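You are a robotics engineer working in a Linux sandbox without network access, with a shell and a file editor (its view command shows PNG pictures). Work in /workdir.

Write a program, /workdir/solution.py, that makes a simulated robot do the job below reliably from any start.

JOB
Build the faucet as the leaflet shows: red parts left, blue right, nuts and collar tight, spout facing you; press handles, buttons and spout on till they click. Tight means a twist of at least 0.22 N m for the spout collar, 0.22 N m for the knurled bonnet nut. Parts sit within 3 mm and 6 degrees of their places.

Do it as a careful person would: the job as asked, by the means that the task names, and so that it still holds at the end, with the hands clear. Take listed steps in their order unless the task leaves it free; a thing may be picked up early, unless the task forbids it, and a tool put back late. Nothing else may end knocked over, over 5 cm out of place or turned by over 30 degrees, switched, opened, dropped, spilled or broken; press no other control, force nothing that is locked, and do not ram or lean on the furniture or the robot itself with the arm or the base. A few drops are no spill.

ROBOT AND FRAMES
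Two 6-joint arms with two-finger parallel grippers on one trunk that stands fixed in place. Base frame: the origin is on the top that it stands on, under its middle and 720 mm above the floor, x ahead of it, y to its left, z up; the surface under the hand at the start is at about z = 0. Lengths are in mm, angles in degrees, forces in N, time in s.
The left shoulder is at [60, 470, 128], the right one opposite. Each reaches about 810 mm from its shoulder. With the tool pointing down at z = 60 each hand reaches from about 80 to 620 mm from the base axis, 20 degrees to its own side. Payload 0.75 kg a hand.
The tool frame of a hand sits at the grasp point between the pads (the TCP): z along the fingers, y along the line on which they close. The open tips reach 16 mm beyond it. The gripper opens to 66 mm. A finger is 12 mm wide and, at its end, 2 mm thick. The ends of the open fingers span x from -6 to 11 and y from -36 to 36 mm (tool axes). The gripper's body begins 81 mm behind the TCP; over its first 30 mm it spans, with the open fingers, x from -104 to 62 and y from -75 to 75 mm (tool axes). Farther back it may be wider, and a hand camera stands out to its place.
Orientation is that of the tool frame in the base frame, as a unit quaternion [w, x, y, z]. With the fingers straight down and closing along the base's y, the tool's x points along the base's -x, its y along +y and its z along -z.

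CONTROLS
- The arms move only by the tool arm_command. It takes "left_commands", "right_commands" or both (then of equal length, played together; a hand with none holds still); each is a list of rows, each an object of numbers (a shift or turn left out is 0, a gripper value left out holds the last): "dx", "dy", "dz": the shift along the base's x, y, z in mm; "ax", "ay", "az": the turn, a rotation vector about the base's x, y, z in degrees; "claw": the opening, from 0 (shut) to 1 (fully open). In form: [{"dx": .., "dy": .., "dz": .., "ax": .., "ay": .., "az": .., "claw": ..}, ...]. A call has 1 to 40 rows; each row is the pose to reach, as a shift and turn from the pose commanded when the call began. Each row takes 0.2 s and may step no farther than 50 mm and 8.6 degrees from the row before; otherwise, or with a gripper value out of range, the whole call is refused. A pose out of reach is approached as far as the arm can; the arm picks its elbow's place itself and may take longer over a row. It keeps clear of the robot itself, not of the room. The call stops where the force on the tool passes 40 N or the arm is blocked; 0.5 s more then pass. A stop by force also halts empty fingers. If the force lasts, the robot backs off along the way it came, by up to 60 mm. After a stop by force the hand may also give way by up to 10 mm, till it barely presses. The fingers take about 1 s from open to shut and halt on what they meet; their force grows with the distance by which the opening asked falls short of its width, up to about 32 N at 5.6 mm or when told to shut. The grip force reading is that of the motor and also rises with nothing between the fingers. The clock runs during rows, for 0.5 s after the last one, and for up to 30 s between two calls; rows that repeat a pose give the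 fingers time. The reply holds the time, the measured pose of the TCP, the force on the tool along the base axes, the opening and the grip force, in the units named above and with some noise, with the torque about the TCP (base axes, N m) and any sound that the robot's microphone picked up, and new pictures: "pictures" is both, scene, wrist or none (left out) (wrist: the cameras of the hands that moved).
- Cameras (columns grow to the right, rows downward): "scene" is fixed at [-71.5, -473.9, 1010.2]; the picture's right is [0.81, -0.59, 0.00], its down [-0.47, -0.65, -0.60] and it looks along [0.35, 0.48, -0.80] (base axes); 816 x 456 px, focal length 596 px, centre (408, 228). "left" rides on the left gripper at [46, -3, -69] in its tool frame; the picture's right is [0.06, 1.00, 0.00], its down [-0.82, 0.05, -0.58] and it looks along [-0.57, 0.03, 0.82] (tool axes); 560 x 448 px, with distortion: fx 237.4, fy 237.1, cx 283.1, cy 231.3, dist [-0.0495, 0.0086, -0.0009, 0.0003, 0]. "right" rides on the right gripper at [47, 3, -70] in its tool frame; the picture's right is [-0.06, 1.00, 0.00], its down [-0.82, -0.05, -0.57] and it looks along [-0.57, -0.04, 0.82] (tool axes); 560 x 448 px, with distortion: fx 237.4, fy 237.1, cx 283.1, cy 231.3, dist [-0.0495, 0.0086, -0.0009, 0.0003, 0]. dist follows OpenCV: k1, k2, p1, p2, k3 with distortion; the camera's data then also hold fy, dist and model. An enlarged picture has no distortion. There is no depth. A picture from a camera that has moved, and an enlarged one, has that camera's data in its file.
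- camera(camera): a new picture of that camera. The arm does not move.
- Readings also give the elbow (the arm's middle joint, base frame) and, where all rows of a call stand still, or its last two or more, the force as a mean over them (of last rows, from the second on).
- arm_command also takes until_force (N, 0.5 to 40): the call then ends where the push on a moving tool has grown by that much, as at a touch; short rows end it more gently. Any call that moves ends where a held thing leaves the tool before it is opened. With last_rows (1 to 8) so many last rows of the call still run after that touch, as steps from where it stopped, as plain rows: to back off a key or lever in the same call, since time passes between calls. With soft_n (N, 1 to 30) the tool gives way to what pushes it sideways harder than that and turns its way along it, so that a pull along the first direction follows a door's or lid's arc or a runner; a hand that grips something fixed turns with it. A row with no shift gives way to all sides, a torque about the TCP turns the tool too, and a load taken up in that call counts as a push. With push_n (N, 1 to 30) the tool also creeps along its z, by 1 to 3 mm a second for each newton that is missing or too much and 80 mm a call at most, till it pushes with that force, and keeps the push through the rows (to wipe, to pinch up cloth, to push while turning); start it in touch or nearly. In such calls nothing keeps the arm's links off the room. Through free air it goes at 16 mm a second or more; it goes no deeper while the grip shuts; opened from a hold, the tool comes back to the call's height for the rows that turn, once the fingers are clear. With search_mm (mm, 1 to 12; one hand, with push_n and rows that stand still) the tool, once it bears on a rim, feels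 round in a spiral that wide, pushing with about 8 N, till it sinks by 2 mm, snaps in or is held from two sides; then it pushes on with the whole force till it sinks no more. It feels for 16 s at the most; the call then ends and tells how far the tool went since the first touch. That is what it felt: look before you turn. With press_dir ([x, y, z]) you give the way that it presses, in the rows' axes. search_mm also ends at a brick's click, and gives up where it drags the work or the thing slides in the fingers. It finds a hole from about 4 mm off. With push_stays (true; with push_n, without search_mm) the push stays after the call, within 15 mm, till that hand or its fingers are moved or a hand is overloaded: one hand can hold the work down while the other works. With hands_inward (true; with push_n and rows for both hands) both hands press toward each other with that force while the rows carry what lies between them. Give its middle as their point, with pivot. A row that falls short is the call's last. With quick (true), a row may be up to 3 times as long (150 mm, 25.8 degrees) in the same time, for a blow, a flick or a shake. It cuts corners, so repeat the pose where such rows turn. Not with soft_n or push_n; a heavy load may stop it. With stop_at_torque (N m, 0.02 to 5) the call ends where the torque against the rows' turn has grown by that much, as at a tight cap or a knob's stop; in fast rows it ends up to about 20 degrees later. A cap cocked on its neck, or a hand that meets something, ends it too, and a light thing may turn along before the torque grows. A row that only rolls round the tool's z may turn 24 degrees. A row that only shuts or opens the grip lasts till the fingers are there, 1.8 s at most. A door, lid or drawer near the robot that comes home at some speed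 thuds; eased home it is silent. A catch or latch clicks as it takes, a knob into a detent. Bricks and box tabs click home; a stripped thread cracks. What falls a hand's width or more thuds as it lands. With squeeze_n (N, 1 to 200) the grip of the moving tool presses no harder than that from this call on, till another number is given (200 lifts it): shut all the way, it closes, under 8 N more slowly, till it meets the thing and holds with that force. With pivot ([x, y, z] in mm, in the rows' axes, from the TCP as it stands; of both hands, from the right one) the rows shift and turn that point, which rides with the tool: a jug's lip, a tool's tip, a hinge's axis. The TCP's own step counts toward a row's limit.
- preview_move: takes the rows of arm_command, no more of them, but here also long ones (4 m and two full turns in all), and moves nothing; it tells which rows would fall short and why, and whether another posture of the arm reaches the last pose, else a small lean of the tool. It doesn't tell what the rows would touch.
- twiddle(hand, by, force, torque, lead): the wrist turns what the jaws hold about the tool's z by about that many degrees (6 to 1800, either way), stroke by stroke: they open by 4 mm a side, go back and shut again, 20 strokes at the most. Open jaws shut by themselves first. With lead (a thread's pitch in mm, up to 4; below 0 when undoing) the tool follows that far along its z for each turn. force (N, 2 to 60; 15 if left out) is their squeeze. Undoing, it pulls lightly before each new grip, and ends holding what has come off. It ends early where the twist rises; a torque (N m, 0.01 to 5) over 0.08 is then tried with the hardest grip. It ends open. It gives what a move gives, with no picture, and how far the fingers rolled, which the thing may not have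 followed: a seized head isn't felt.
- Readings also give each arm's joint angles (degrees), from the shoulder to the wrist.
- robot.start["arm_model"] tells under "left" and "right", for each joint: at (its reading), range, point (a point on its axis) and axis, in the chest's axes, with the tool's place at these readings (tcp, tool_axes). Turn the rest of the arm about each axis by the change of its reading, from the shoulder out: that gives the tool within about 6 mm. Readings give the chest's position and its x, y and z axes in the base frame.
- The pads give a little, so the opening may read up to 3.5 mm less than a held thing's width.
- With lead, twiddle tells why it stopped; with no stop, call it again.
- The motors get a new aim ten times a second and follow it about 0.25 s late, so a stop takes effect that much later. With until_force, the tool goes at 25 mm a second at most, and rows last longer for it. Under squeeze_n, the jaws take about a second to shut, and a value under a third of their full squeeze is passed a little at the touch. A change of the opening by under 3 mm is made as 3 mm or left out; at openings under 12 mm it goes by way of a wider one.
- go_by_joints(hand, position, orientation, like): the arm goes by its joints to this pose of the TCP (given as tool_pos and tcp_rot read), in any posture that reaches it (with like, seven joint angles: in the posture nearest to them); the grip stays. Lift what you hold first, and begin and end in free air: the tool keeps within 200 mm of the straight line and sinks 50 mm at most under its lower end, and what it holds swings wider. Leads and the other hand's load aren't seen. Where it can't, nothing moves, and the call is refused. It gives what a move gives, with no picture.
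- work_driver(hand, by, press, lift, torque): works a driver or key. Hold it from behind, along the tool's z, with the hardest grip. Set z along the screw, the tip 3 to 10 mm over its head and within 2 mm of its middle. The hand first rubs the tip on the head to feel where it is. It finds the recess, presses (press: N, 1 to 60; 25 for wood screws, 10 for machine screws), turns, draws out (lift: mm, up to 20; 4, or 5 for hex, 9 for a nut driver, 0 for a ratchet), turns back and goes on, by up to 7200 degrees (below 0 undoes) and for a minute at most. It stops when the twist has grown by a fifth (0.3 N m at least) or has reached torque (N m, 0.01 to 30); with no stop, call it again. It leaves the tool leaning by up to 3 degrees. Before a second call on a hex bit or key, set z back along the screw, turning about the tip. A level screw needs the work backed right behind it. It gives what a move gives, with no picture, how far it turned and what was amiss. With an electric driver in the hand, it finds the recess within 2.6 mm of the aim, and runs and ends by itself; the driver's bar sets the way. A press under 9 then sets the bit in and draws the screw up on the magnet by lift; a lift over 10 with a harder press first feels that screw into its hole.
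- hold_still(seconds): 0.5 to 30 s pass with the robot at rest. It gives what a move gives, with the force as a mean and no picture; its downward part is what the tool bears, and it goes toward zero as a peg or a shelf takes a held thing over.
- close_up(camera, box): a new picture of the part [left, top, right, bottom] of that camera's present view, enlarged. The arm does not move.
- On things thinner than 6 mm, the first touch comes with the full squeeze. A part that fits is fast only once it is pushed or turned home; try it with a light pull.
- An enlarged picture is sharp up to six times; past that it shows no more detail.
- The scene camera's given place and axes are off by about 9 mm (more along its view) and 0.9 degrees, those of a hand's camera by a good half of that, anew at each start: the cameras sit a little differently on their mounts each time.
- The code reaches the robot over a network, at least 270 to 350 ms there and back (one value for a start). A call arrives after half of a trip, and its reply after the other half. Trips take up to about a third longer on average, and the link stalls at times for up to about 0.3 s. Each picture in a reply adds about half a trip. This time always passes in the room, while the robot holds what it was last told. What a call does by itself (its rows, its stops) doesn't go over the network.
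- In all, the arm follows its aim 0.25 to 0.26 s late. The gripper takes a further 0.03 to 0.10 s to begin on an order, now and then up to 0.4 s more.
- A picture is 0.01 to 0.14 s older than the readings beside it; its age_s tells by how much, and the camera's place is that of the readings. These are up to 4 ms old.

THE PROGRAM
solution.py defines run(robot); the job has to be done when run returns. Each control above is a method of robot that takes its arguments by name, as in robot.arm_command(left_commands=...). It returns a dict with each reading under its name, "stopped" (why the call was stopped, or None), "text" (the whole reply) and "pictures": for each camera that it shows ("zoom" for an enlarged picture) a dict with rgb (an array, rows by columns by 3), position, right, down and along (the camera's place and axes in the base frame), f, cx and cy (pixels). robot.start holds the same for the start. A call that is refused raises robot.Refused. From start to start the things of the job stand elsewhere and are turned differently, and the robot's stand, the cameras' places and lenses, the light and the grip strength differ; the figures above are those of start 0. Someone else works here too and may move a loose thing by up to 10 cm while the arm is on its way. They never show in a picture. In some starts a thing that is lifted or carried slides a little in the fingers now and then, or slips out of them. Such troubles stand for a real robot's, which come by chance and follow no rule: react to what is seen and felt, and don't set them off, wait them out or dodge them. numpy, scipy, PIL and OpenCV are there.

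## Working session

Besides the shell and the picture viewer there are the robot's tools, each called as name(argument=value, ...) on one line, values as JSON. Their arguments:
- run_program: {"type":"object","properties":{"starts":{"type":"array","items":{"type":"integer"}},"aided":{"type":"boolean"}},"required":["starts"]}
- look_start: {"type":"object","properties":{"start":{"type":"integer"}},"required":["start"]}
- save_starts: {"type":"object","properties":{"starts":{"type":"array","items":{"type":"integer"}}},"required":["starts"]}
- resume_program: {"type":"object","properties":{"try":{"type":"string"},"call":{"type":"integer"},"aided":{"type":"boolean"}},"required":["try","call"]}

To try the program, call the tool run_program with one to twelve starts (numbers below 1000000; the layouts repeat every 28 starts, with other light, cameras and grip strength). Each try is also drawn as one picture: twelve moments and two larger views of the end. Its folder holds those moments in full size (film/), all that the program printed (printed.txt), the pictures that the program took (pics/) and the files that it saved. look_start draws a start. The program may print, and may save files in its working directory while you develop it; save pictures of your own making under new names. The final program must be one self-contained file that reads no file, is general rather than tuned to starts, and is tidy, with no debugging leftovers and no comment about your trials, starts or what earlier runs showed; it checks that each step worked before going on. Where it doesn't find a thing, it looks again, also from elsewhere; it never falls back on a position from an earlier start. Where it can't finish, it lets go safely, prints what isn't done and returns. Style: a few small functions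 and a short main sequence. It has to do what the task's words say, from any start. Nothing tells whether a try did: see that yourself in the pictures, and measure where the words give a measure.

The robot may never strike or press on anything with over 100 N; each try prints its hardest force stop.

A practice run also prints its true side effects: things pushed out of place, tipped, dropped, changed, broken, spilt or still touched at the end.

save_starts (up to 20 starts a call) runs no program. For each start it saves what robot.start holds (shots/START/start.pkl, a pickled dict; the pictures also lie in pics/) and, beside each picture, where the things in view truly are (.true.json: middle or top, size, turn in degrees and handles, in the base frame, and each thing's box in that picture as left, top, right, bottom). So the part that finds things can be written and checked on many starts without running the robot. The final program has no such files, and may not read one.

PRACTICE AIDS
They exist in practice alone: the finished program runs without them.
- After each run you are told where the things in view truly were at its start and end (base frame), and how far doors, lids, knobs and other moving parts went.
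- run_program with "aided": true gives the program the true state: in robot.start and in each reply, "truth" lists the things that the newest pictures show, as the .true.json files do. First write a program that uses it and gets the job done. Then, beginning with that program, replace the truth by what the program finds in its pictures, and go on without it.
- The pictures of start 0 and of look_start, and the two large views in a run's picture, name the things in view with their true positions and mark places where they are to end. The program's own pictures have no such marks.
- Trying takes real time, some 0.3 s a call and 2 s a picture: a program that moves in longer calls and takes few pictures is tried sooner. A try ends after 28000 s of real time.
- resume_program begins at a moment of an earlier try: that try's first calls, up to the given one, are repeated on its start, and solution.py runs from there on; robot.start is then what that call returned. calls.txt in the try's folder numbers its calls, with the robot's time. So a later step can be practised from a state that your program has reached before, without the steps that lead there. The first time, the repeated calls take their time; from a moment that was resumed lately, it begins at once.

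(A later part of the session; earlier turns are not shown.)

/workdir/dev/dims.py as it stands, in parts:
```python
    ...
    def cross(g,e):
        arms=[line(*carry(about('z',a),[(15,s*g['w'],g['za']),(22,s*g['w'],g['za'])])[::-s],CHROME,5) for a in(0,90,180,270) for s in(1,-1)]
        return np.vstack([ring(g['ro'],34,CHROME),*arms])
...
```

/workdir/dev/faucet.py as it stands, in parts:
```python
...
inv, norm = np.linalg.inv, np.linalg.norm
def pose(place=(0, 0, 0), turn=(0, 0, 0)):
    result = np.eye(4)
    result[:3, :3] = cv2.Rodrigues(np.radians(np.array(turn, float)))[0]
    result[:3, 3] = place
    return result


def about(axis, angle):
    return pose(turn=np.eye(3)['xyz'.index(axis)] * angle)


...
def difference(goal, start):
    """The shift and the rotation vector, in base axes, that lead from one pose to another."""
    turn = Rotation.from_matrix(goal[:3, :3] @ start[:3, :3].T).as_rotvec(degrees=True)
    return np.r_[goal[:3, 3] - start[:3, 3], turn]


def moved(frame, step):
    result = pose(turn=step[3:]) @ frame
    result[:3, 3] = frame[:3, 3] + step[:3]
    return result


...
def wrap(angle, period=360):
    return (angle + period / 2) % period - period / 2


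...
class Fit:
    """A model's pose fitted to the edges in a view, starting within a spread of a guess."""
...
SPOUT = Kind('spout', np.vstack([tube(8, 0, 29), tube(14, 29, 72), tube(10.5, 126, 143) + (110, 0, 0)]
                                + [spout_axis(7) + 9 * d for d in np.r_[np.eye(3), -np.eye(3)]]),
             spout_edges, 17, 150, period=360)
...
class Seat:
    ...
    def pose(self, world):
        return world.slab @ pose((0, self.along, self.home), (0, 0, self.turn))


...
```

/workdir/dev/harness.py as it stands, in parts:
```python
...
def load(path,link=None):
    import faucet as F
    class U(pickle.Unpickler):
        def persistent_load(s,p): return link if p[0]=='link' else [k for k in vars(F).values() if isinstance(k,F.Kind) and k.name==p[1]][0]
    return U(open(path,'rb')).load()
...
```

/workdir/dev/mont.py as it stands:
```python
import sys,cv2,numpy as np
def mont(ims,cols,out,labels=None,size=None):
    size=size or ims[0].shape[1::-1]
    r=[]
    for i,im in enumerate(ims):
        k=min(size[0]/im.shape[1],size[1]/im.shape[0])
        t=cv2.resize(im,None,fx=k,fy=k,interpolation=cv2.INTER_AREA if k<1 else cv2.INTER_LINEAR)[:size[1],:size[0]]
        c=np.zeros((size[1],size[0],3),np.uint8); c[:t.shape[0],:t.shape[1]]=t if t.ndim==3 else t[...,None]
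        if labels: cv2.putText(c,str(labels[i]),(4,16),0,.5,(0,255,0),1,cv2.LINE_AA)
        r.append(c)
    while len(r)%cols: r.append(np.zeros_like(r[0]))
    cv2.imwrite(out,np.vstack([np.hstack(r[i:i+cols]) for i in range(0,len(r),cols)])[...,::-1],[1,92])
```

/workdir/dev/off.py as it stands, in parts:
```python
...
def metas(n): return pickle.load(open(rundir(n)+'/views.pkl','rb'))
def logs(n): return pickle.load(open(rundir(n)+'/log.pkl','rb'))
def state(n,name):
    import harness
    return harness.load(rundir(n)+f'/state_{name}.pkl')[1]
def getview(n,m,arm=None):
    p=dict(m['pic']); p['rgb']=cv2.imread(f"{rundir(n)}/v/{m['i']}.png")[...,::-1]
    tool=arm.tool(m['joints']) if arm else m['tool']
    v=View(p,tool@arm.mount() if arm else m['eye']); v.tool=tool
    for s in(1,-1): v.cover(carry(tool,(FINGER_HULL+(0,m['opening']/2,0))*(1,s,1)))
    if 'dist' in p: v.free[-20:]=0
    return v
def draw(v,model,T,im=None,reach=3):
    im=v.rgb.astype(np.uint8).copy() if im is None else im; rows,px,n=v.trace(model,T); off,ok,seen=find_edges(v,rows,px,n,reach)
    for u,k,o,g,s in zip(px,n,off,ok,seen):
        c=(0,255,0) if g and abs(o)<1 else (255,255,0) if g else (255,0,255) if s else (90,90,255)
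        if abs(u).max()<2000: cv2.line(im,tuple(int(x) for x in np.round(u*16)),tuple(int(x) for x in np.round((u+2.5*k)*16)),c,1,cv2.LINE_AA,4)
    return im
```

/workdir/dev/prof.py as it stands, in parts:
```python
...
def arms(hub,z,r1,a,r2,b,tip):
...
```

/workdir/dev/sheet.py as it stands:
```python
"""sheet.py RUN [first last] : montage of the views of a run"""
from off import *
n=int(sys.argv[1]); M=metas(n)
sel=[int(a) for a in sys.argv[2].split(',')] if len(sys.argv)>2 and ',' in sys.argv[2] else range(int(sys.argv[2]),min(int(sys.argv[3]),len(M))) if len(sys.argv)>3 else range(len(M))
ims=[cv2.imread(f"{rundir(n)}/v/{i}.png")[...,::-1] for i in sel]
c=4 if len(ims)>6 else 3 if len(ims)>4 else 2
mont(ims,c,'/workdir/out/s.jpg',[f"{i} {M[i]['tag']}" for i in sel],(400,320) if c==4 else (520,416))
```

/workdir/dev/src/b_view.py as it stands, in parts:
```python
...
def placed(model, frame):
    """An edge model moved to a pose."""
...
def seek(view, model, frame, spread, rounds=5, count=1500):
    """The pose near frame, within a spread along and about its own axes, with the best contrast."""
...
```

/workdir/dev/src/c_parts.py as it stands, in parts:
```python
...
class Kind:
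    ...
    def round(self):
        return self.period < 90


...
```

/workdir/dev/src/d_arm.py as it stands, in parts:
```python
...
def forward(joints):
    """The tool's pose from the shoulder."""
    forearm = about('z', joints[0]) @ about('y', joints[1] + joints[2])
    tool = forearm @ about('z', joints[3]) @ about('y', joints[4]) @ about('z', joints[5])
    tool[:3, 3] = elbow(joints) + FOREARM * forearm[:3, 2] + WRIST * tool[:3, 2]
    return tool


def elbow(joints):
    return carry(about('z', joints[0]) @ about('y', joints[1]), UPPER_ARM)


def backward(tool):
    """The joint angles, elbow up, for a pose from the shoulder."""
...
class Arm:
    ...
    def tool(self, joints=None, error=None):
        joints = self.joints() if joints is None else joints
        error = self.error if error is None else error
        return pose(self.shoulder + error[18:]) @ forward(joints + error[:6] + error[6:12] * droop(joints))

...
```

resume_program(try="022_start0", call=445, aided=true)

```text
start 0: the program ran to its end; ended at 1529 s after 41 calls; force stops 0; side effects: none; picture: runs/025_start0/film.png
truly, at the start (base frame, mm): faucet deck plate middle [337.0, 312.0, 6.0], turned 7.0 degrees; red valve cartridge middle [285.0, -239.0, 45.0], turned -23.0 degrees; handle dome middle [17.0, 174.0, 16.0], turned -166.0 degrees; blue valve cartridge middle [179.0, 49.0, 33.0], turned -166.0 degrees; handle dome middle [42.0, 336.0, 16.0], turned 7.0 degrees; spout collar middle [446.0, 408.0, 14.0], turned -158.0 degrees; knurled bonnet nut middle [410.0, 571.0, 10.0], turned 143.0 degrees; cross handle middle [514.0, -337.0, 17.0], turned -85.0 degrees; knurled bonnet nut middle [295.0, 464.0, 10.0], turned -134.0 degrees; cross handle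 middle [170.0, -38.0, 17.0], turned 60.0 degrees; blue index button middle [451.0, -247.0, 9.0], turned -62.0 degrees; gooseneck spout middle [318.0, -328.0, 120.0], turned -31.0 degrees; faucet parts block middle [275.0, -236.0, 20.0], turned -121.0 degrees; leaflet middle [617.0, 107.0, 133.0], turned -92.0 degrees
truly, at the end (base frame, mm): faucet deck plate middle [284.0, 60.0, 56.0], turned -90.0 degrees; handle dome middle [286.0, 160.0, 78.0], turned -122.0 degrees; blue valve cartridge middle [285.0, -41.0, 85.0], turned -159.0 degrees; handle dome middle [285.0, -40.0, 82.0], turned -180.0 degrees; spout collar middle [285.0, 60.0, 76.0], turned 4.0 degrees; cross handle middle [514.0, -337.0, 17.0], turned -85.0 degrees; red index button middle [285.0, 160.0, 132.0], turned 147.0 degrees; cross handle middle [285.0, 160.0, 113.0], turned 89.0 degrees; blue index button middle [451.0, -247.0, 9.0], turned -62.0 degrees; gooseneck spout middle [232.0, 64.0, 173.0], turned -94.0 degrees; faucet parts block middle [275.0, -236.0, 20.0], turned -121.0 degrees; leaflet middle [617.0, 107.0, 133.0], turned -92.0 degrees
```

```bash
cd /workdir && cat runs/025_start0/dbg.txt | cut -c1-260; dev/py dev/sheet.py 25
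```

```text
[445 0s] PLAN spout [ 349.04 -276.95   10.  ] right True cost 17.0 lean 36 [281.75  62.17  61.  ] 2.1s
[449 1448s]    fit v 0 rows_from share 0.55 130 at [ 349.18 -277.68   10.  ] moved [-0.18  0.32 -0.54  0.08 -0.11 -0.15]
[452 1454s]    settle 3 [-0.35  0.2   0.99 -0.36  0.06 -0.19]
[453 1454s]    fit v 1 rows_from share 0.54 110 at [ 348.82 -278.1     9.46] moved [-0.25 -0.06 -0.16 -0.09  0.05 -0.35]
[454 1457s]       slide [-22.29   7.41 -34.16] miss [ 0.33 -1.65  0.72 -0.08 -0.01  0.08] F [12.   2.5  0. ] {}
[455 1459s]       slide [-3.06  2.54 -4.81] miss [-0.09  1.01  0.62  0.27 -0.44  0.31] F [11.7  3.8  0.2] {}
[457 1463s]       slide [ 0.  0. 45.] miss [ 1.46  1.13 -3.54 -0.12  0.4  -0.05] F [ 1.7  0.2 -8.2] {}
[458 1463s]    fit v 2 rows_from share 0.55 86 at [ 346.58 -277.11  168.18] moved [ 1.07 -0.55  0.23  0.07  0.82 -0.78]
[458 1463s]    load spout change [-1.25 -0.91  1.78 -0.85 -0.31 -0.64] vs nominal [-0.93  1.15  2.15 -1.07 -0.59 -0.08] open 17.2 gf 31.9 F [ 1.7  0.2 -8.2] M [ 0.04 -0.34 -0.05]
[459 1463s] [('gooseneck spout', [320.0, -326.0, 163.0], -31.0, 1, [54.0, 272.0])]
[461 1472s]       slide [ 0.05 -3.6  15.13] miss [ 2.9  -0.98  0.39 -0.27 -0.12 -0.52] F [11.3 16.3  3.5] {}
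[462 1472s]    fit v 3 rows_from share 0.50 79 at [284.74  61.65 237.41] moved [-0.24 -0.21  0.5  -0.07 -0.1  -0.28]
[462 1472s]    load spout change [ 0.36  0.18 -1.54 -2.64  0.74 -3.37] vs nominal [-0.56  1.33  0.6  -3.73  0.18 -3.42] open 17.2 gf 32.0 F [11.3 16.3  3.5] M [-0.25 -0.06  0.09]
[471 1486s]    settle 9 [-1.05  0.5   1.99 -0.   -0.38 -0.08]
[472 1486s] [ -0.21   0.49  45.99  -0.59   0.01 179.91] [('gooseneck spout', [230.0, 64.0, 206.0], -95.0, 1, [97.0, 316.0])]
[473 1486s]    fit v 4 rows_from share 0.46 75 at [280.87  62.79 213.07] moved [-0.24 -0.39  0.91  0.49  0.17 -0.99]
[473 1486s]    load spout change [-0.02 -0.28  1.15 -1.26 -0.33 -1.87] vs nominal [-0.59  1.05  1.76 -4.98 -0.13 -5.31] open 17.0 gf 31.7 F [3.7 8.4 3.2] M [-0.25 -0.03  0.12]
[473 1486s] SNAP spout_over
[474 1489s]       slide [ 0.82 -0.56 -6.98] miss [ 1.25 -0.34  4.24  0.48 -0.25  0.05] F [10.2 15.8  1.7] {}
[475 1509s]    press 8 {'search_mm': 4} 20s went [ -1.11  -6.21 -33.81   3.37  -0.27   0.16] open 17.2 gf 31.6 F [-2.  -1.7  9.4] M [-0.18  0.29  0.11] {'the right tool went since the first touch': [1.4, -5.7, -3.0]}
[476 1509s] True [   1.28    2.01    9.04    0.86    6.04 -179.69] [('gooseneck spout', [231.0, 56.0, 173.0], -93.0, 4, [64.0, 283.0])]
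[477 1514s]    press 12 {} 4s went [-0.53  1.2   0.02  0.28 -0.28 -0.15] open 17.2 gf 32.0 F [ 0.   2.8 13.4] M [-0.27  0.17  0.15] {}
[478 1514s] [   1.41    3.83    9.13    1.31    6.48 -179.82] [('gooseneck spout', [231.0, 58.0, 173.0], -94.0, 4, [64.0, 283.0])]
[479 1518s]    press 20 {} 4s went [ 0.51  5.08 -1.71  2.28  0.02 -1.13] open 17.4 gf 31.9 F [ 3.5 10.6 22.9] M [-0.21  0.36  0.19] {'heard': 'snap'}
[480 1518s] [  2.25  13.9    8.02  -1.36  -9.99 178.63] [('gooseneck spout', [232.0, 64.0, 173.0], -94.0, 0, [64.0, 281.0])]
[481 1520s] soft [  2.36  13.76   8.01  -1.37  -9.96 178.58] open 17.4 gf 32.1 F [ 3.6 10.  21.8] M [-0.22  0.34  0.16]
[482 1522s]    press 1 {} 2s went [ 0.17 -0.08  0.   -1.29  0.2   0.39] open 17.2 gf 31.6 F [ 0.7 11.8  3.3] M [ 0.49  0.19 -0.17] {}
[484 1528s]       slide [  3.84 -45.82  52.78] miss [  7.9   -8.87 -23.88  -0.42   0.44  -0.04] F [ 8.1 10.6  0.2] {}
[485 1528s] [('gooseneck spout', [232.0, 64.0, 173.0], -94.0, 0, [64.0, 281.0])]
[486 1528s] SNAP spout
[486 1528s] real 50.2615065574646
```

View /workdir/out/s.jpg

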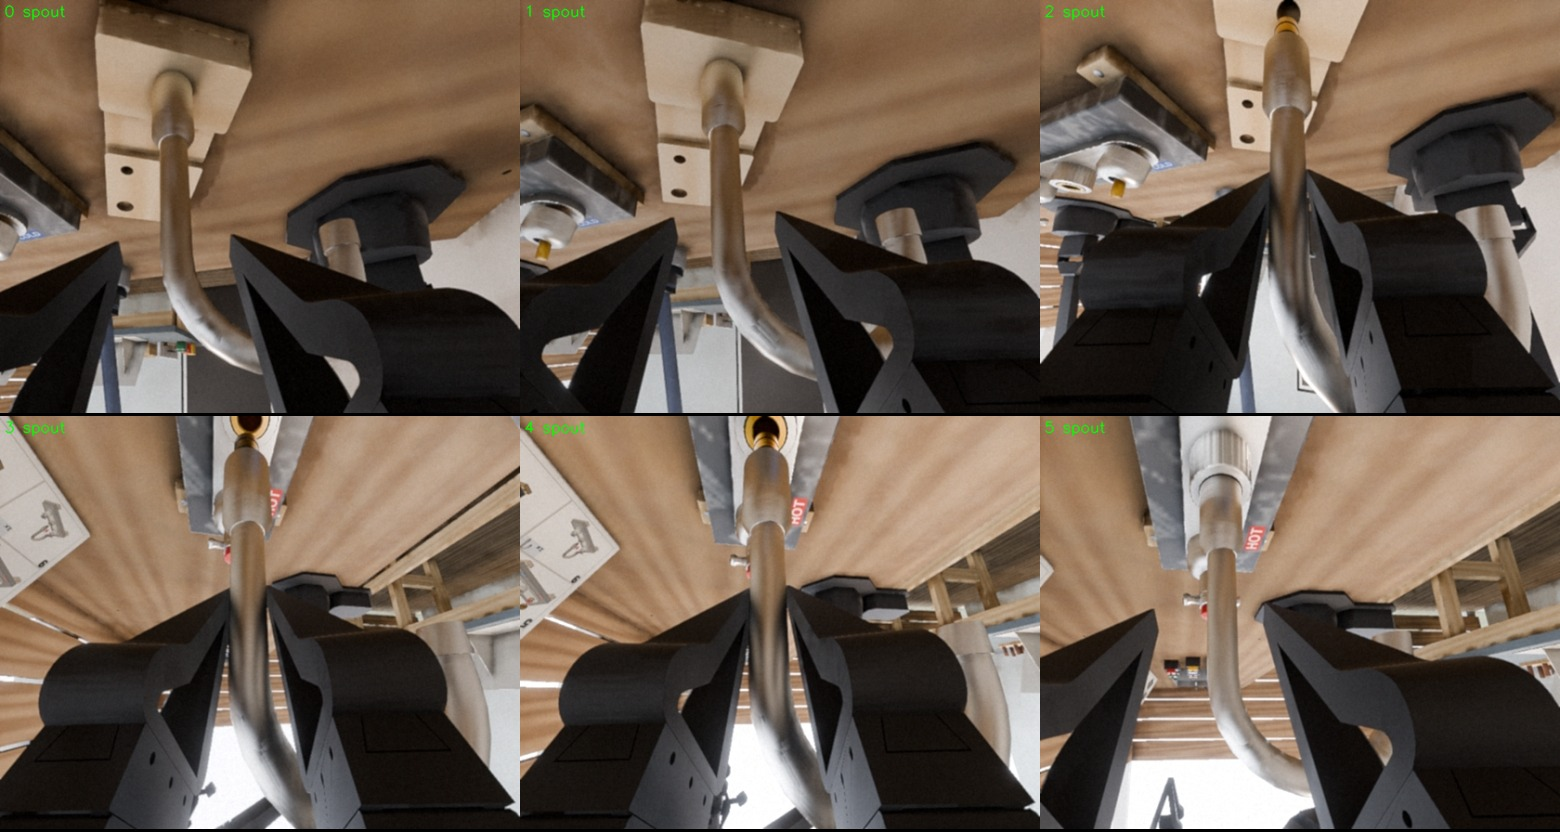

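```bash
cd /workdir && cat > /tmp/a.py <<'E'
from off import *
for n,name,kw,r in logs(25):
    rows=kw.get('right_commands') or []
    if rows and n>455: print(n,len(rows),np.round(list(rows[-1].values()),1),r.get('right_joint angles'),r.get('right_tool_pos'),[l for l in r['text'].split('\n') if not l.startswith(('left','right','chest','time'))][:1])
M=metas(25); w=state(25,'spout'); arm=w.arms[1]; g=arm.grip
for i in (2,3,4):
    v=getview(25,M[i]); T=v.tool@inv(g.tool); model=placed(SPOUT.edges,inv(g.pads)); sp=(2,1,2,.5,2,8)
    f=Fit(v,model,seek(v,model,T@g.pads,sp),sp); print(i,f.share,difference(inv(T)@f.pose@inv(g.pads),pose()))
E
dev/py /tmp/a.py
```

```text
456 1 [0. 0. 0. 0. 0. 0. 0.] [20.3, 16.0, 0.0, 93.1, 22.5, 98.7, -147.4] [347.9, -282.6, 139.5] []
457 8 [ 1.6  0.3 48.2  0.1 -0.4  0.1] [20.4, 14.4, 0.0, 87.3, 23.2, 105.9, -144.3] [349.1, -281.8, 181.0] []
460 23 [-64.3 336.1  62.8  -1.9   1.7 -58.9] [59.4, 29.6, 0.0, 51.9, 22.8, 76.4, -47.9] [285.5, 58.4, 233.2] []
461 2 [ 1.5 -4.2 15.2  4.3  0.7 -0.7] [58.1, 26.3, 0.0, 56.0, 25.8, 72.8, -49.5] [288.4, 53.8, 248.8] []
463 1 [-12.6   4.   -6.6   0.3  -1.1  -2.6] [60.4, 24.1, 0.0, 60.5, 23.8, 68.0, -46.9] [274.3, 59.2, 243.9] []
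464 4 [  7.4  -3.2 -10.5   0.4   0.8  -1.1] [59.5, 23.5, 0.0, 63.9, 24.6, 65.4, -47.7] [281.7, 54.8, 231.8] []
465 3 [  4.7   1.2 -20.4  -0.6   1.3  -0.6] [58.8, 23.5, 0.0, 66.5, 26.3, 63.1, -49.1] [285.3, 53.8, 219.9] []
466 2 [-9.4  4.5 28.7 -0.4 -1.8  1.3] [60.2, 23.5, 0.0, 60.8, 23.5, 67.9, -46.1] [276.3, 56.6, 248.3] []
467 5 [  4.7  -2.2 -15.7   0.2   0.8  -0.3] [59.5, 23.5, 0.0, 63.2, 24.6, 65.8, -47.6] [281.4, 55.4, 235.7] []
468 4 [ 3.8 -1.4 -9.4  0.4  0.7 -0.6] [58.8, 23.5, 0.0, 64.7, 26.1, 64.5, -49.0] [284.8, 54.6, 229.7] []
469 1 [-8.9  3.7 19.1 -0.7 -1.4  0.8] [60.2, 23.5, 0.0, 62.0, 23.8, 67.1, -46.2] [276.1, 56.6, 241.6] []
470 3 [ 4.9 -2.1 -9.6  0.4  0.4 -0.1] [59.5, 23.5, 0.0, 63.3, 24.7, 65.8, -48.0] [280.9, 55.4, 235.5] []
471 4 [ 4.3 -1.4 -9.2  0.4  0.8 -1. ] [59.1, 23.5, 0.0, 65.4, 25.3, 63.8, -48.2] [284.4, 54.9, 225.2] []
474 3 [-1.  -2.3  6.   0.7 -0.4 -2.2] [59.2, 22.9, 0.0, 67.0, 24.7, 61.9, -46.4] [286.5, 54.0, 222.4] []
475 3 [0. 0. 0. 0. 0. 0.] [58.4, 20.6, 0.0, 78.4, 30.4, 51.5, -54.1] [285.7, 48.1, 188.7] ['the right tool went since the first touch: [1.4, -5.7, -3.0]']
477 15 [0. 0. 0. 0. 0. 0.] [58.6, 20.6, 0.0, 78.5, 30.3, 50.9, -54.0] [285.2, 49.3, 188.7] []
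479 15 [0. 0. 0. 0. 0. 0.] [58.7, 20.4, 0.0, 80.1, 32.4, 47.5, -55.1] [285.9, 54.4, 187.0] ['heard: snap']
481 6 [0. 0. 0. 0. 0. 0.] [58.7, 20.4, 0.0, 80.2, 32.4, 47.4, -55.1] [286.0, 54.3, 187.0] []
482 6 [0. 0. 0. 0. 0. 0.] [58.8, 21.0, 0.0, 78.6, 31.0, 49.4, -53.8] [286.1, 54.2, 187.0] []
483 1 [0.  0.  0.  0.  0.  0.  0.6] [58.7, 21.0, 0.0, 78.6, 31.2, 49.4, -54.0] [286.3, 54.0, 186.9] []
484 9 [  4.8 -47.8  52.3  -0.2   0.1  -0.1] [53.5, 12.6, 0.0, 85.3, 33.1, 54.0, -58.1] [297.1, -0.7, 215.9] []
2 0.6387096774193548 [ 1.93 -2.39 -1.41 -1.27 -1.25  0.15]
3 0.3020833333333333 [ 1.78 -7.28 -8.12 -2.82 -0.37 11.74]
4 0.27461139896373055 [ 1.44 -5.39 -7.16 -1.21 -0.32 10.16]
```

```bash
cd /workdir && cat dev/stiff.py; cat > dev/slack.py <<'E'
from off import *
def jac(q):
    T=forward(q); return np.array([difference(forward(q+d),T)*(1e-3,1e-3,1e-3,np.pi/180,np.pi/180,np.pi/180)/np.radians(1e-3) for d in np.eye(6)*1e-3]).T
def data(runs):
    out=[]
    for run in runs:
        L=[l for l in logs(run) if 'left_tool_pos' in l[3]]
        for (n0,_,_,a),(n,name,kw,b) in zip(L,L[1:]):
            if name!='arm_command' or b['stopped'] or set(kw)-{'left_commands','right_commands','pictures'}: continue
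            side='left' if 'left_commands' in kw else 'right'; sg=1 if side=='left' else -1
            def J(r):
                q=np.delete(np.array(r[side+'_joint angles']),2); q[[0,3,5]]*=-sg; T=forward(q); T[:3,3]=np.array(r[side+'_tool_pos'])-(60,470*sg,128); return q+wrap(backward(T)-q)
            def tau(r,q): return -jac(q).T@np.r_[r[side+'_force'],r[side+'_moment']]
            q0,q1=J(a),J(b); row=np.array([kw[side+'_commands'][-1].get(k,0) for k in('dx','dy','dz','ax','ay','az')])
            qc=q0+wrap(backward(moved(forward(q0),row))-q0)
            out.append(dict(run=run,n=n,side=side,q0=q0,q1=q1,qc=qc,t0=tau(a,q0),t1=tau(b,q1),size=norm(row[:3])+3*norm(row[3:]),rows=len(kw[side+'_commands'])))
    return out
if __name__=='__main__':
    D=data([15,18,19,20,21,22,25]); S=[d for d in D if 0<d['size']<60]; print(len(D),len(S))
    for side in('left','right'):
        X=np.array([d['t1']-d['t0'] for d in S if d['side']==side]); Y=np.array([d['qc']-d['q1'] for d in S if d['side']==side])
        for j in range(6):
            k=X[:,j]@Y[:,j]/(X[:,j]@X[:,j]); r=Y[:,j]-k*X[:,j]; print(side,j,len(X),'deg/Nm %.3f'%k,'rms miss %.2f -> %.2f'%(Y[:,j].std(),r.std()),'median resid %.2f'%np.median(abs(r)))
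E
dev/py dev/slack.py
```

```text
import sys; sys.path.insert(0,'/workdir/dev')
import numpy as np, pickle, cv2
from lib0 import quat, Rz, Ry, rv, Rot
np.set_printoptions(precision=2,suppress=True,linewidth=170)
SG={'left':np.array([-1,1,1,-1,1,-1]),'right':np.ones(6)}
SH={'left':np.array([60,470,128.]),'right':np.array([60,-470,128.])}
def fk(h,q):
    A=Rz(q[0]); E=SH[h]+A@Ry(q[1])@[60,0,300]; B=A@Ry(q[1]+q[2]); W=E+300*B[:,2]; C=B@Rz(q[3]); R=C@Ry(q[4])@Rz(q[5]); p=W+200*R[:,2]
    ax=np.array([A[:,2],A[:,1],A[:,1],B[:,2],C[:,1],R[:,2]]); pt=np.array([SH[h],SH[h],E,W,W,W])
    return p,R,ax,pt
def ik(h,p,R):
    w=p-200*R[:,2]-SH[h]; d=np.linalg.norm(w); L=np.hypot(60,300)
    q1=np.degrees(np.arctan2(w[1],w[0])); a=np.arctan2(np.hypot(w[0],w[1]),w[2])
    u=np.degrees(a-np.arccos((L*L+d*d-9e4)/(2*L*d))); f=np.degrees(a+np.arccos((9e4+d*d-L*L)/(600*d)))
    M=(Rz(q1)@Ry(f)).T@R
    q2=u-11.31
    return np.array([q1,q2,f-q2,*np.degrees([np.arctan2(M[1,2],M[0,2]),np.arccos(M[2,2]),np.arctan2(M[2,1],-M[2,0])])])
def grav(h,q):
    p,R,ax,pt=fk(h,q); ms=[(.5*(pt[1]+pt[2]),.8,2),(.5*(pt[2]+pt[4]),.75,3),(p-110*R[:,2],.8,6)]
    return np.array([sum(np.cross(c-pt[j],[0,0,-9.8e-3*w])@ax[j] for c,w,k in ms if j<k) for j in range(6)])
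if __name__=='__main__':
  for run in ('006_start0','010_start0','007_start4','008_start4','009_start4'):
    L=pickle.load(open(f'runs/{run}/log.pkl','rb'))
    for h in SG:
        s=L[0][2]; pc,Rc=np.array(s[h+'_tool_pos']),quat(s[h+'_tcp_rot']); D=[];T=[];G=[];fe=[]
        for t,k,r in L[1:]:
            if h+'_commands' in k:
                row=k[h+'_commands'][-1]; pc=pc+[row.get(x,0) for x in('dx','dy','dz')]; Rc=Rot.from_rotvec([row.get(x,0) for x in('ax','ay','az')],degrees=True).as_matrix()@Rc
                q=np.array(r[h+'_joint angles'])[[0,1,3,4,5,6]]*SG[h]; p,R,ax,pt=fk(h,q); fe.append(p-r[h+'_tool_pos'])
                q=ik(h,np.array(r[h+'_tool_pos']),R); qc=ik(h,pc,Rc)
                if r['stopped']: print('stopped',r['stopped'])
                if np.isnan(qc).any(): continue
                D.append(qc-q); T.append(np.cross(ax,p-pt)@r[h+'_force']/1e3+ax@r[h+'_moment']); G.append(grav(h,q))
        if len(D)<8: continue
        D,T,G=map(np.array,(D,T,G)); print(run,h,len(D),'fk err',np.mean(fe,0),np.std(fe,0))
        for j in range(6):
            A=np.c_[T[:,j],G[:,j],np.ones(len(D))]; x=np.linalg.lstsq(A,D[:,j],rcond=1e-3)[0]
            print('  j',j+1,'deg/Nm, grav, const',x,'kp',round(57.3/x[0],1),'res',np.std(A@x-D[:,j]).round(3),'D pct',np.percentile(D[:,j],[5,25,50,75,95]),'T',np.percentile(T[:,j],[5,25,50,75,95]))
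274 198
left 0 140 deg/Nm 0.113 rms miss 0.20 -> 0.20 median resid 0.11
left 1 140 deg/Nm 0.288 rms miss 0.72 -> 0.53 median resid 0.19
left 2 140 deg/Nm 0.139 rms miss 0.48 -> 0.39 median resid 0.19
left 3 140 deg/Nm 0.562 rms miss 0.28 -> 0.26 median resid 0.17
left 4 140 deg/Nm 0.022 rms miss 0.38 -> 0.38 median resid 0.19
left 5 140 deg/Nm 2.027 rms miss 0.33 -> 0.31 median resid 0.19
right 0 58 deg/Nm 0.044 rms miss 0.15 -> 0.14 median resid 0.11
right 1 58 deg/Nm 0.154 rms miss 0.65 -> 0.55 median resid 0.27
right 2 58 deg/Nm 0.124 rms miss 0.61 -> 0.48 median resid 0.20
right 3 58 deg/Nm 0.246 rms miss 0.29 -> 0.28 median resid 0.17
right 4 58 deg/Nm -0.061 rms miss 0.37 -> 0.36 median resid 0.22
right 5 58 deg/Nm 2.268 rms miss 0.32 -> 0.30 median resid 0.24
```

```bash
cd /workdir && ls runs; cat > dev/slack2.py <<'E'
from off import *
def grav(q):
    a=np.radians(q); T=forward(q); e=elbow(q); wr=T[:3,3]-200*T[:3,2]; out=np.zeros(6)
    A=about('z',q[0]); B=A@about('y',q[1]+q[2]); C=B@about('z',q[3]); ax=[A[:3,2],A[:3,1],A[:3,1],B[:3,2],C[:3,1],T[:3,2]]; pt=[0*e,0*e,e,wr,wr,wr]
    ms=[(.5*e,.8,2),(.5*(e+wr),.75,3),(T[:3,3]-110*T[:3,2],.8,6)]
    return np.array([sum(np.cross(c-pt[j],[0,0,-9.8e-3*w])@ax[j] for c,w,k in ms if j<k) for j in range(6)])
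def J(r,side):
    sg=1 if side=='left' else -1
    q=np.delete(np.array(r[side+'_joint angles']),2); q[[0,3,5]]*=-sg; T=forward(q); T[:3,3]=np.array(r[side+'_tool_pos'])-(60,470*sg,128); return q+wrap(backward(T)-q)
def track(chain,side,start):
    C=forward(J(start,side)); q0=J(start,side); out=[]; known=True
    for run,n,name,kw,r in chain:
        if side+'_tool_pos' not in r: continue
        q=J(r,side); rows=kw.get(side+'_commands'); mine=rows or kw.get('hand')==side
        if not mine: q0=q; continue
        special=name!='arm_command' or 'push_n' in kw or 'soft_n' in kw or bool(r['stopped'])
        if special: C=forward(q); known=('reset',name,'push' if 'push_n' in kw else '',bool(r['stopped']),n)
        else: C=moved(C,np.array([rows[-1].get(k,0) for k in('dx','dy','dz','ax','ay','az')]))
        out.append(dict(run=run,n=n,q=q,dq=q-q0,e=wrap(backward(C)-q),known=known,special=special,g=grav(q),grip=r[side+'_grasp_force'])); q0=q
    return out
def chain(*parts): return [(run,)+l for run,a,b in parts for l in logs(run) if a<l[0]<=b]
S0=pickle.load(open('/workdir/shots/0/start.pkl','rb'))
if __name__=='__main__':
  for name,ch in (('24',chain((13,0,77),(24,77,119))),):
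    for side in('left','right'):
        D=[d for d in track(ch,side,S0) if d['known'] is True]
        E,G,DQ=(np.array([d[k] for d in D]) for k in('e','g','dq')); print(name,side,len(D))
        for j in range(6):
            m=abs(DQ[:,j])>1; s=np.sign(DQ[m,j]); A=np.c_[G[m,j],s,s*abs(G[m,j]),0*s+1]; x=np.linalg.lstsq(A,E[m,j],rcond=1e-3)[0]; print(j,m.sum(),x,'res',np.std(A@x-E[m,j]).round(2),'g range',G[m,j].min().round(1),G[m,j].max().round(1))
  for d in track(chain((13,0,77),(15,77,109),(15,109,143),(16,143,153),(18,153,252),(19,252,364),(22,364,445),(25,445,500)),'right',S0):
        if d['n']>153: print(d['run'],d['n'],'e',d['e'],'dq',d['dq'],'g',d['g'][1:3],d['known'] if d['special'] else '')
E
dev/py dev/slack2.py | cut -c1-200
```

```text
003_start0
004_start0
005_start0
006_start0
007_start4
008_start4
009_start4
010_start0
011_start0
012_start0
013_start0
014_start0
015_start0
016_start0
017_start0
018_start0
019_start0
020_start0
021_start0
022_start0
023_start0
024_start0
025_start0
24 left 58
0 33 [ 0.   -0.03  0.   -0.09] res 0.3 g range 0.0 0.0
1 25 [-0.44 -0.04  0.17  1.68] res 0.65 g range 1.6 7.8
2 28 [-1.53 -6.69  2.13  5.21] res 0.56 g range 1.8 3.5
3 23 [ 2.68 -0.52  6.52  0.29] res 1.0 g range -0.3 0.3
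4 26 [-5.68  0.14 -5.58 -0.33] res 0.51 g range -0.6 0.4
5 28 [-0.   -0.05 -0.   -0.35] res 0.89 g range -0.0 0.0
24 right 43
0 24 [ 0.   -0.01  0.   -0.13] res 0.24 g range 0.0 0.0
1 21 [-0.29  0.2   0.12  1.04] res 0.62 g range 3.2 8.3
2 23 [-1.43 -7.36  2.41  5.14] res 0.83 g range 2.3 3.7
3 17 [-0.09  0.07  1.29  0.07] res 0.64 g range -0.3 0.2
4 21 [-0.65 -0.08 -0.33 -0.32] res 0.84 g range -0.6 0.4
5 22 [0.   0.3  0.   0.01] res 0.45 g range -0.0 0.0
18 157 e [ 0.31  0.29  0.61 -0.53 -0.77  0.76] dq [ 42.02   7.94  34.92   0.5  -42.66 -63.97] g [4.01 3.26] 
18 159 e [ 0.24  0.33  0.5  -0.28 -0.69  0.61] dq [ 1.94  1.04  0.5   1.3  -1.25  2.94] g [4.08 3.22] 
18 160 e [ 0.07  0.53  0.35 -0.76 -0.63  0.16] dq [-0.54  0.74  1.49 -0.3  -2.33 -0.55] g [4.11 3.17] 
18 161 e [ 0.27  0.79  0.02 -0.86 -0.38  0.47] dq [-1.02  0.85  1.6  -1.4  -2.55 -1.62] g [4.13 3.11] 
18 162 e [ 0.46  0.82  0.03 -0.95 -0.52  0.85] dq [ 0.02  2.14  1.82  0.   -3.66 -0.08] g [4.23 3.  ] 
18 163 e [ 0.61  0.76  0.01 -1.02 -0.62  1.15] dq [ 0.03  0.55  0.57 -0.   -1.02  0.03] g [4.25 2.96] 
18 164 e [ 0.35  0.83 -0.23 -0.62 -0.26  0.59] dq [ 0.27 -0.07  0.24 -0.4  -0.37  0.57] g [4.24 2.96] 
18 165 e [ 0.35 -0.55 -0.73 -0.58 -0.08  0.5 ] dq [-0.   -1.44 -2.52  0.    5.66 -0.  ] g [4.19 3.05] 
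18 167 e [-0.18  0.78 -1.42 -0.    0.73  0.35] dq [ 37.83  45.3  -71.9   -1.4   24.3   52.13] g [8.33 3.45] 
18 169 e [-0.23  0.29 -1.17  0.39  0.78  0.08] dq [ 0.95  0.46  1.64  3.   -1.4   2.35] g [8.35 3.44] 
18 170 e [-0.19 -0.2   0.18 -0.02 -0.36 -0.33] dq [-0.73  0.25  0.44 -0.2  -0.59 -0.82] g [8.36 3.44] 
18 171 e [-0.34 -0.13 -0.29 -0.22  0.05 -0.56] dq [-0.45 -0.29  3.33 -1.2  -3.34 -1.06] g [8.33 3.43] 
18 172 e [-0.07 -0.41 -2.1   0.26  1.15  0.15] dq [ 0.87 -0.1  -1.86  1.3   2.97  0.87] g [8.32 3.43] 
18 173 e [-0.24 -0.46 -1.15  0.05  0.35 -0.05] dq [-0.21  0.   -1.16 -0.3   0.05 -0.01] g [8.34 3.44] 
18 174 e [-0.27 -0.45 -0.52 -0.03  0.12 -0.39] dq [-0.79  0.04  2.14 -1.1  -2.47 -0.79] g [8.34 3.44] 
18 175 e [-0.04 -0.75 -0.92  0.23  0.33  0.1 ] dq [ 1.05  0.03 -2.47  1.6   3.34  1.06] g [8.34 3.44] 
18 176 e [-0.27 -0.9  -0.24  0.03 -0.09 -0.28] dq [-0.19 -0.05  0.74 -0.5  -1.29 -0.1 ] g [8.34 3.44] 
18 177 e [-0.31 -0.79 -0.77 -0.25  0.44 -0.01] dq [-0.85 -0.03  2.79 -0.9  -2.77 -1.55] g [8.33 3.43] 
18 178 e [ 0. -0.  0.  0. -0.  0.] dq [-0.06 -0.27  0.48  0.   -0.81 -0.16] g [8.32 3.44] ('reset', 'arm_command', 'push', False, 178)
18 179 e [-0.02  0.08 -0.18  0.1   0.1  -0.12] dq [ 0.02 -0.08  0.18 -0.1  -0.1   0.12] g [8.31 3.43] 
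18 180 e [ 0.14 -0.72 -0.32  0.1   0.04 -0.04] dq [-0.17  0.06 -8.26 -0.    9.2  -0.07] g [8.32 3.44] 
18 182 e [-0.48 -1.98  3.19  0.7  -0.96 -0.28] dq [-75.03 -51.61  28.47  -0.8   21.34  10.27] g [3.65 3.15] 
18 183 e [-0.64 -2.21  3.52  0.79 -1.08 -0.44] dq [-3.82 -2.56  1.37 -0.1   1.19  0.68] g [3.36 3.12] 
18 184 e [-0.8  -1.52  2.81  0.83 -1.02 -0.64] dq [-0.87 -2.57  5.58  0.8  -1.82 -0.47] g [3.16 3.18] 
18 208 e [-0.44  0.29 -0.14  0.99 -0.61 -0.59] dq [ 73.94  49.76 -23.71  -0.6  -25.35  28.64] g [7.87 3.44] 
18 210 e [-0.29  0.14  0.18  1.52 -0.62 -0.88] dq [ 0.64  1.09 -1.85  2.3   0.26  1.63] g [7.95 3.45] 
18 211 e [-0.32  0.09  0.72  0.98 -0.83 -0.85] dq [-0.48  0.2   1.49  0.1  -1.78 -1.28] g [7.96 3.44] 
18 212 e [-0.26 -0.15  1.18  1.03 -1.3  -0.95] dq [-0.73  0.47  1.88 -1.6  -1.85 -0.74] g [7.97 3.43] 
18 213 e [-0.15  0.44  0.55  1.09 -1.01 -0.58] dq [-0.03 -0.03  3.73 -0.   -4.2  -0.54] g [7.94 3.4 ] 
18 214 e [-0.05  0.53  0.53  1.04 -0.73 -0.46] dq [ 0.01  0.65  0.07  0.1  -0.82  0.32] g [7.98 3.39] 
18 215 e [-0.06  0.45  0.46  1.14 -0.68 -0.57] dq [ 0.01  0.08  0.07 -0.1  -0.05  0.11] g [7.98 3.39] 
18 216 e [-0.04 -0.84  0.09  1.12 -0.72 -0.42] dq [-0.01  0.05 -3.18 -0.    4.83 -0.01] g [7.99 3.4 ] 
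18 218 e [ 0.15 -1.88  2.09  0.46 -1.31 -0.64] dq [-14.72 -12.1    3.6    0.9    7.   -29.52] g [7.18 3.45] 
18 220 e [-0.02 -1.72  1.9   0.68 -1.28 -0.07] dq [ 1.87 -1.82  3.84  0.5  -2.42  1.07] g [7.04 3.45] 
18 221 e [-0.09 -1.    1.07  0.34 -0.75 -0.47] dq [-0.78 -0.49  2.55 -0.4  -2.46  0.02] g [7.   3.45] 
18 222 e [-0.09 -0.12  1.03  0.41 -0.47 -0.52] dq [-0.73 -0.01  0.99 -1.4  -1.68 -1.23] g [7.   3.46] 
18 223 e [0. 0. 0. 0. 0. 0.] dq [  0.42  -1.12   9.24  -0.7  -10.32   1.12] g [6.87 3.42] ('reset', 'arm_command', 'push', False, 223)
18 226 e [-0.94  0.1  -0.44 -0.4   0.04  0.06] dq [ 0.94 -0.1   0.44  0.4  -0.04 -0.06] g [6.85 3.41] 
18 227 e [-1.   -1.29 -2.48 -0.38 -0.03 -0.3 ] dq [ 0.09 -0.76 -4.36  0.    8.62  0.29] g [6.8  3.42] 
18 230 e [ 0.15  0.86 -3.16 -0.75 -0.28  0.73] dq [-59.32 -33.67   0.49   0.5   31.68   0.98] g [3.3  3.13] 
18 231 e [ 0.15  0.97 -2.73 -0.64 -0.4   0.57] dq [-0.83 -1.47  3.72 -0.3  -1.45 -0.53] g [3.19 3.17] 
22 396 e [-3.76  1.49 -1.72  1.81 -0.02 -3.79] dq [  29.91  -14.01   68.34    0.7   -52.83 -105.98] g [1.53 2.95] 
22 398 e [-3.71  1.41 -1.88  2.12  0.21 -4.06] dq [ 2.47  0.82  1.4   0.7  -3.82  4.37] g [1.56 2.9 ] 
22 399 e [-3.72  1.06 -2.05  1.83  0.66 -4.25] dq [-0.58  2.4   1.13 -0.9  -3.43 -1.28] g [1.68 2.77] 
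22 400 e [-3.83  0.99 -1.78  1.95  0.38 -4.31] dq [-0.44  1.68  0.93 -1.1  -2.62 -0.84] g [1.75 2.68] 
22 401 e [-3.72  0.65 -1.66  2.01  0.35 -4.01] dq [-0.25  1.42  0.79 -0.   -2.01 -0.05] g [1.81 2.59] 
22 402 e [-3.65  0.78 -1.83  2.37  0.55 -4.54] dq [ 0.02  0.53  0.77 -0.3  -1.7   0.42] g [1.81 2.54] 
22 403 e [-3.66  0.84 -1.96  2.37  0.72 -4.55] dq [ 0.01 -0.06  0.13  0.   -0.17  0.01] g [1.81 2.54] 
22 404 e [-3.77  0.52 -2.87  2.33  0.8  -4.55] dq [ 0.09 -5.83 -3.06  0.    8.39  0.19] g [1.56 2.88] 
22 406 e [-0.65 -0.57 -0.75 -1.36  0.03  0.55] dq [ 45.84  58.31 -82.8   -0.4   28.89 134.64] g [7.52 3.36] 
22 407 e [-0.85 -1.51 -0.32 -1.35 -0.03  0.59] dq [ -0.05  -0.46   9.27   1.3  -11.11   0.75] g [7.39 3.27] 
22 409 e [-0.84 -2.78 -0.03 -1.36 -0.39  0.46] dq [ 1.45 -0.46  0.03  1.8   0.03  1.76] g [7.37 3.28] 
22 410 e [-0.84 -1.03  0.04 -1.75 -0.58  0.17] dq [-1.03 -0.1   1.05 -0.8  -1.56 -1.13] g [7.35 3.27] 
22 411 e [-0.77 -1.09  0.24 -1.71 -0.95  0.46] dq [-0.54  0.99  0.87 -1.2  -1.76 -1.14] g [7.38 3.23] 
22 412 e [ 0. -0.  0.  0.  0.  0.] dq [ 0.    0.4   0.81  0.   -1.41 -0.  ] g [7.39 3.2 ] ('reset', 'arm_command', 'push', False, 412)
22 413 e [ 0.01  0.02 -0.05  0.1   0.03  0.01] dq [-0.01 -0.02  0.05 -0.1  -0.03 -0.01] g [7.38 3.2 ] 
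22 414 e [ 0.1  -1.82 -0.62  0.1   0.28  0.09] dq [-0.07 -1.86 -3.08 -0.    5.44 -0.07] g [7.34 3.3 ] 
22 416 e [-0.15 -0.62 -0.08 -0.14  0.6  -0.05] dq [-76.57 -42.36  -0.06   1.7   41.12 -30.98] g [3.27 3.13] 
25 447 e [ 0.28 -0.94  1.19 -0.22 -1.19 -0.36] dq [  12.41   29.98   -0.45   19.33   -0.75 -137.67] g [6.13 3.12] 
25 448 e [ 0.2  -0.84  1.23  0.1  -1.34 -0.39] dq [  1.3    0.33   1.59   0.55  -1.28 -11.1 ] g [6.14 3.1 ] 
25 450 e [-0.17 -2.39  1.42  0.22 -1.58  0.04] dq [ 0.01  0.09  0.41  1.91 -0.4   1.71] g [6.15 3.1 ] 
25 451 e [ 0.12 -2.24  1.06 -0.41 -1.23 -0.21] dq [ 0.52 -0.99  3.69 -0.49 -2.91 -0.68] g [6.04 3.08] 
25 452 e [ 0.02 -2.23  1.23 -0.27 -1.43 -0.69] dq [ 0.67 -1.01  2.59 -1.47 -1.8  -0.43] g [5.94 3.07] 
25 454 e [ 0.24 -2.27  1.36 -0.06 -1.62 -0.43] dq [ 1.82 -1.89  9.37 -0.14 -7.64 -1.66] g [5.67 2.96] 
25 455 e [ 0.09 -2.07  1.3   0.25 -1.36 -0.12] dq [ 0.58 -0.3   1.17  0.23 -1.4  -0.26] g [5.63 2.95] 
25 456 e [ 0.11 -2.03  1.19  0.15 -1.3  -0.01] dq [-0.02 -0.04  0.11  0.09 -0.06 -0.1 ] g [5.63 2.95] 
25 457 e [ 0.05 -2.59  0.4   0.03 -0.81  0.21] dq [ 0.05 -1.57 -5.78  0.67  7.17  3.04] g [5.6  3.07] 
25 460 e [ 0.17 -2.63  0.47 -0.42 -0.53  0.66] dq [ 38.97  15.15 -35.25  -0.36 -29.58  96.33] g [7.49 3.67] 
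25 461 e [ 0.19 -2.63  0.61 -0.02 -0.76  0.36] dq [-1.28 -3.21  3.79  2.97 -3.4  -1.48] g [7.27 3.71] 
25 463 e [ 0.2  -2.78  1.02 -0.6  -0.97  0.87] dq [ 2.36 -2.28  4.73 -2.   -4.97  2.58] g [7.14 3.76] 
25 464 e [ 0.1  -2.59  0.52 -0.14 -0.68  0.76] dq [-0.97 -0.55  3.28  0.82 -2.5  -0.84] g [7.1  3.77] 
25 465 e [ 0.22 -1.41 -0.15 -0.64 -0.08  1.32] dq [-0.7  -0.02  2.59  1.69 -2.27 -1.39] g [7.1  3.77] 
25 466 e [ 0.34 -0.97 -0.86 -0.62  0.05  0.82] dq [ 1.46 -0.   -5.76 -2.83  4.83  3.09] g [7.09 3.76] 
25 467 e [ 0.2  -1.2   0.09 -0.15 -0.31  0.6 ] dq [-0.72 -0.02  2.6   1.14 -2.25 -1.59] g [7.1  3.77] 
25 468 e [ 0.27 -1.37  0.89 -0.47 -0.95  1.07] dq [-0.69  0.    1.44  1.48 -1.25 -1.36] g [7.1  3.77] 
25 469 e [ 0.43 -1.17 -0.68 -0.82 -0.16  0.73] dq [ 1.37  0.08 -2.91 -2.31  2.73  2.83] g [7.1  3.76] 
25 470 e [ 0.27 -1.29  0.18 -0.41 -0.56  0.86] dq [-0.67 -0.08  1.49  0.9  -1.42 -1.82] g [7.1  3.77] 
25 471 e [ 0.01 -1.49  0.39  0.09 -0.56  0.47] dq [-0.37  0.03  2.    0.57 -1.94 -0.14] g [7.11 3.78] 
25 474 e [ 0.37 -2.55  0.52 -0.45 -0.56  1.02] dq [ 0.07 -0.62  1.58 -0.59 -1.85  1.78] g [7.07 3.79] 
25 475 e [ 0.  0. -0.  0.  0.  0.] dq [ -0.8   -2.3   11.44   5.69 -10.44  -7.7 ] g [6.85 3.77] ('reset', 'arm_command', 'push', False, 475)
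25 477 e [ 0.  0.  0.  0.  0. -0.] dq [ 0.2  -0.08  0.22 -0.08 -0.64  0.07] g [6.85 3.78] ('reset', 'arm_command', 'push', False, 477)
25 479 e [ 0.  0. -0.  0.  0.  0.] dq [ 0.15 -0.15  1.58  2.08 -3.45 -1.06] g [6.85 3.79] ('reset', 'arm_command', 'push', False, 479)
25 481 e [0. 0. 0. 0. 0. 0.] dq [-0.   -0.01  0.01 -0.05 -0.01  0.07] g [6.85 3.79] ('reset', 'arm_command', '', False, 481)
25 482 e [0. 0. 0. 0. 0. 0.] dq [ 0.04  0.63 -1.54 -1.32  1.96  1.17] g [6.9  3.78] ('reset', 'arm_command', 'push', False, 482)
25 483 e [ 0.07  0.04 -0.13 -0.22  0.1   0.23] dq [-0.07 -0.04  0.13  0.22 -0.1  -0.23] g [6.89 3.78] 
25 484 e [ 1.35 -0.19 -4.22 -2.47  2.78  4.2 ] dq [-5.2  -8.38  6.71  1.91  4.58 -4.12] g [6.12 3.77] 
```

```bash
cd /workdir && cat > /tmp/a.py <<'E'
from off import *
M=metas(25); w=state(25,'spout'); arm=w.arms[1]; g=arm.grip; ims=[]
for i in (2,3,4):
    v=getview(25,M[i]); T=v.tool@inv(g.tool); model=placed(SPOUT.edges,inv(g.pads))
    for a in (-12,-8,-4,0,4,8,12):
        sp=(1.5,.7,1.5,.3,1.5,4); G=T@g.pads@about('z',a)
        f=Fit(v,model,seek(v,model,G,sp),sp); print(i,a,'%.2f'%f.share,f.count,difference(inv(T)@f.pose@inv(g.pads),pose()))
        if a==-12 or f.count>best.count: best=f
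    im=draw(v,model,best.pose); im[v.free==0]=im[v.free==0]//2+np.uint8([0,0,60]); ims.append(im)
mont(ims,3,'/workdir/out/s.jpg',None,(560,448))
E
dev/py /tmp/a.py
```

```text
2 -12 0.61 95 [ 1.87 -2.39 -1.31 -1.33 -1.23  0.07]
2 -8 0.52 81 [ 1.5  -1.33 -1.09 -0.16 -0.84  0.71]
2 -4 0.51 80 [ 1.6  -1.32 -1.25 -0.18 -0.92  0.69]
2 0 0.53 82 [ 1.5  -1.28 -1.09 -0.11 -0.83  0.74]
2 4 0.54 83 [ 1.6  -1.47 -1.18 -0.07 -0.87  0.89]
2 8 0.61 95 [ 1.87 -2.34 -1.31 -1.29 -1.22  0.09]
2 12 0.62 95 [ 1.82 -2.37 -1.23 -1.38 -1.21  0.02]
3 -12 0.45 68 [  1.29  -0.2   -0.26   1.18  -0.42 -24.62]
3 -8 0.45 72 [ 1.38 -0.53 -0.09  0.29 -0.86  6.83]
3 -4 0.41 66 [ 1.33 -0.14  0.18  0.64 -0.82  8.51]
3 0 0.46 74 [ 1.43 -0.36 -0.23  0.59 -0.89  8.55]
3 4 0.51 83 [ 1.5  -0.72 -0.59  0.42 -0.96  7.94]
3 8 0.28 53 [ 1.67 -7.62 -7.9  -3.21 -0.22 11.3 ]
3 12 0.31 59 [ 1.54 -6.63 -8.06 -2.22 -0.08 11.93]
4 -12 0.37 60 [ 1.34 -2.07 -1.22 -1.16 -0.92  6.24]
4 -8 0.46 75 [ 1.39 -1.69 -1.2  -0.5  -0.89  9.35]
4 -4 0.48 77 [ 1.57 -2.11 -1.74 -0.77 -1.04  6.78]
4 0 0.42 67 [ 1.7  -2.76 -2.01 -1.63 -1.15  6.07]
4 4 0.46 74 [ 1.6  -2.34 -1.83 -1.05 -1.08  6.58]
4 8 0.49 80 [ 1.41 -1.56 -1.29 -0.34 -0.91 10.32]
4 12 0.26 51 [ 1.02 -4.79 -6.6  -0.72  0.11  9.96]
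```

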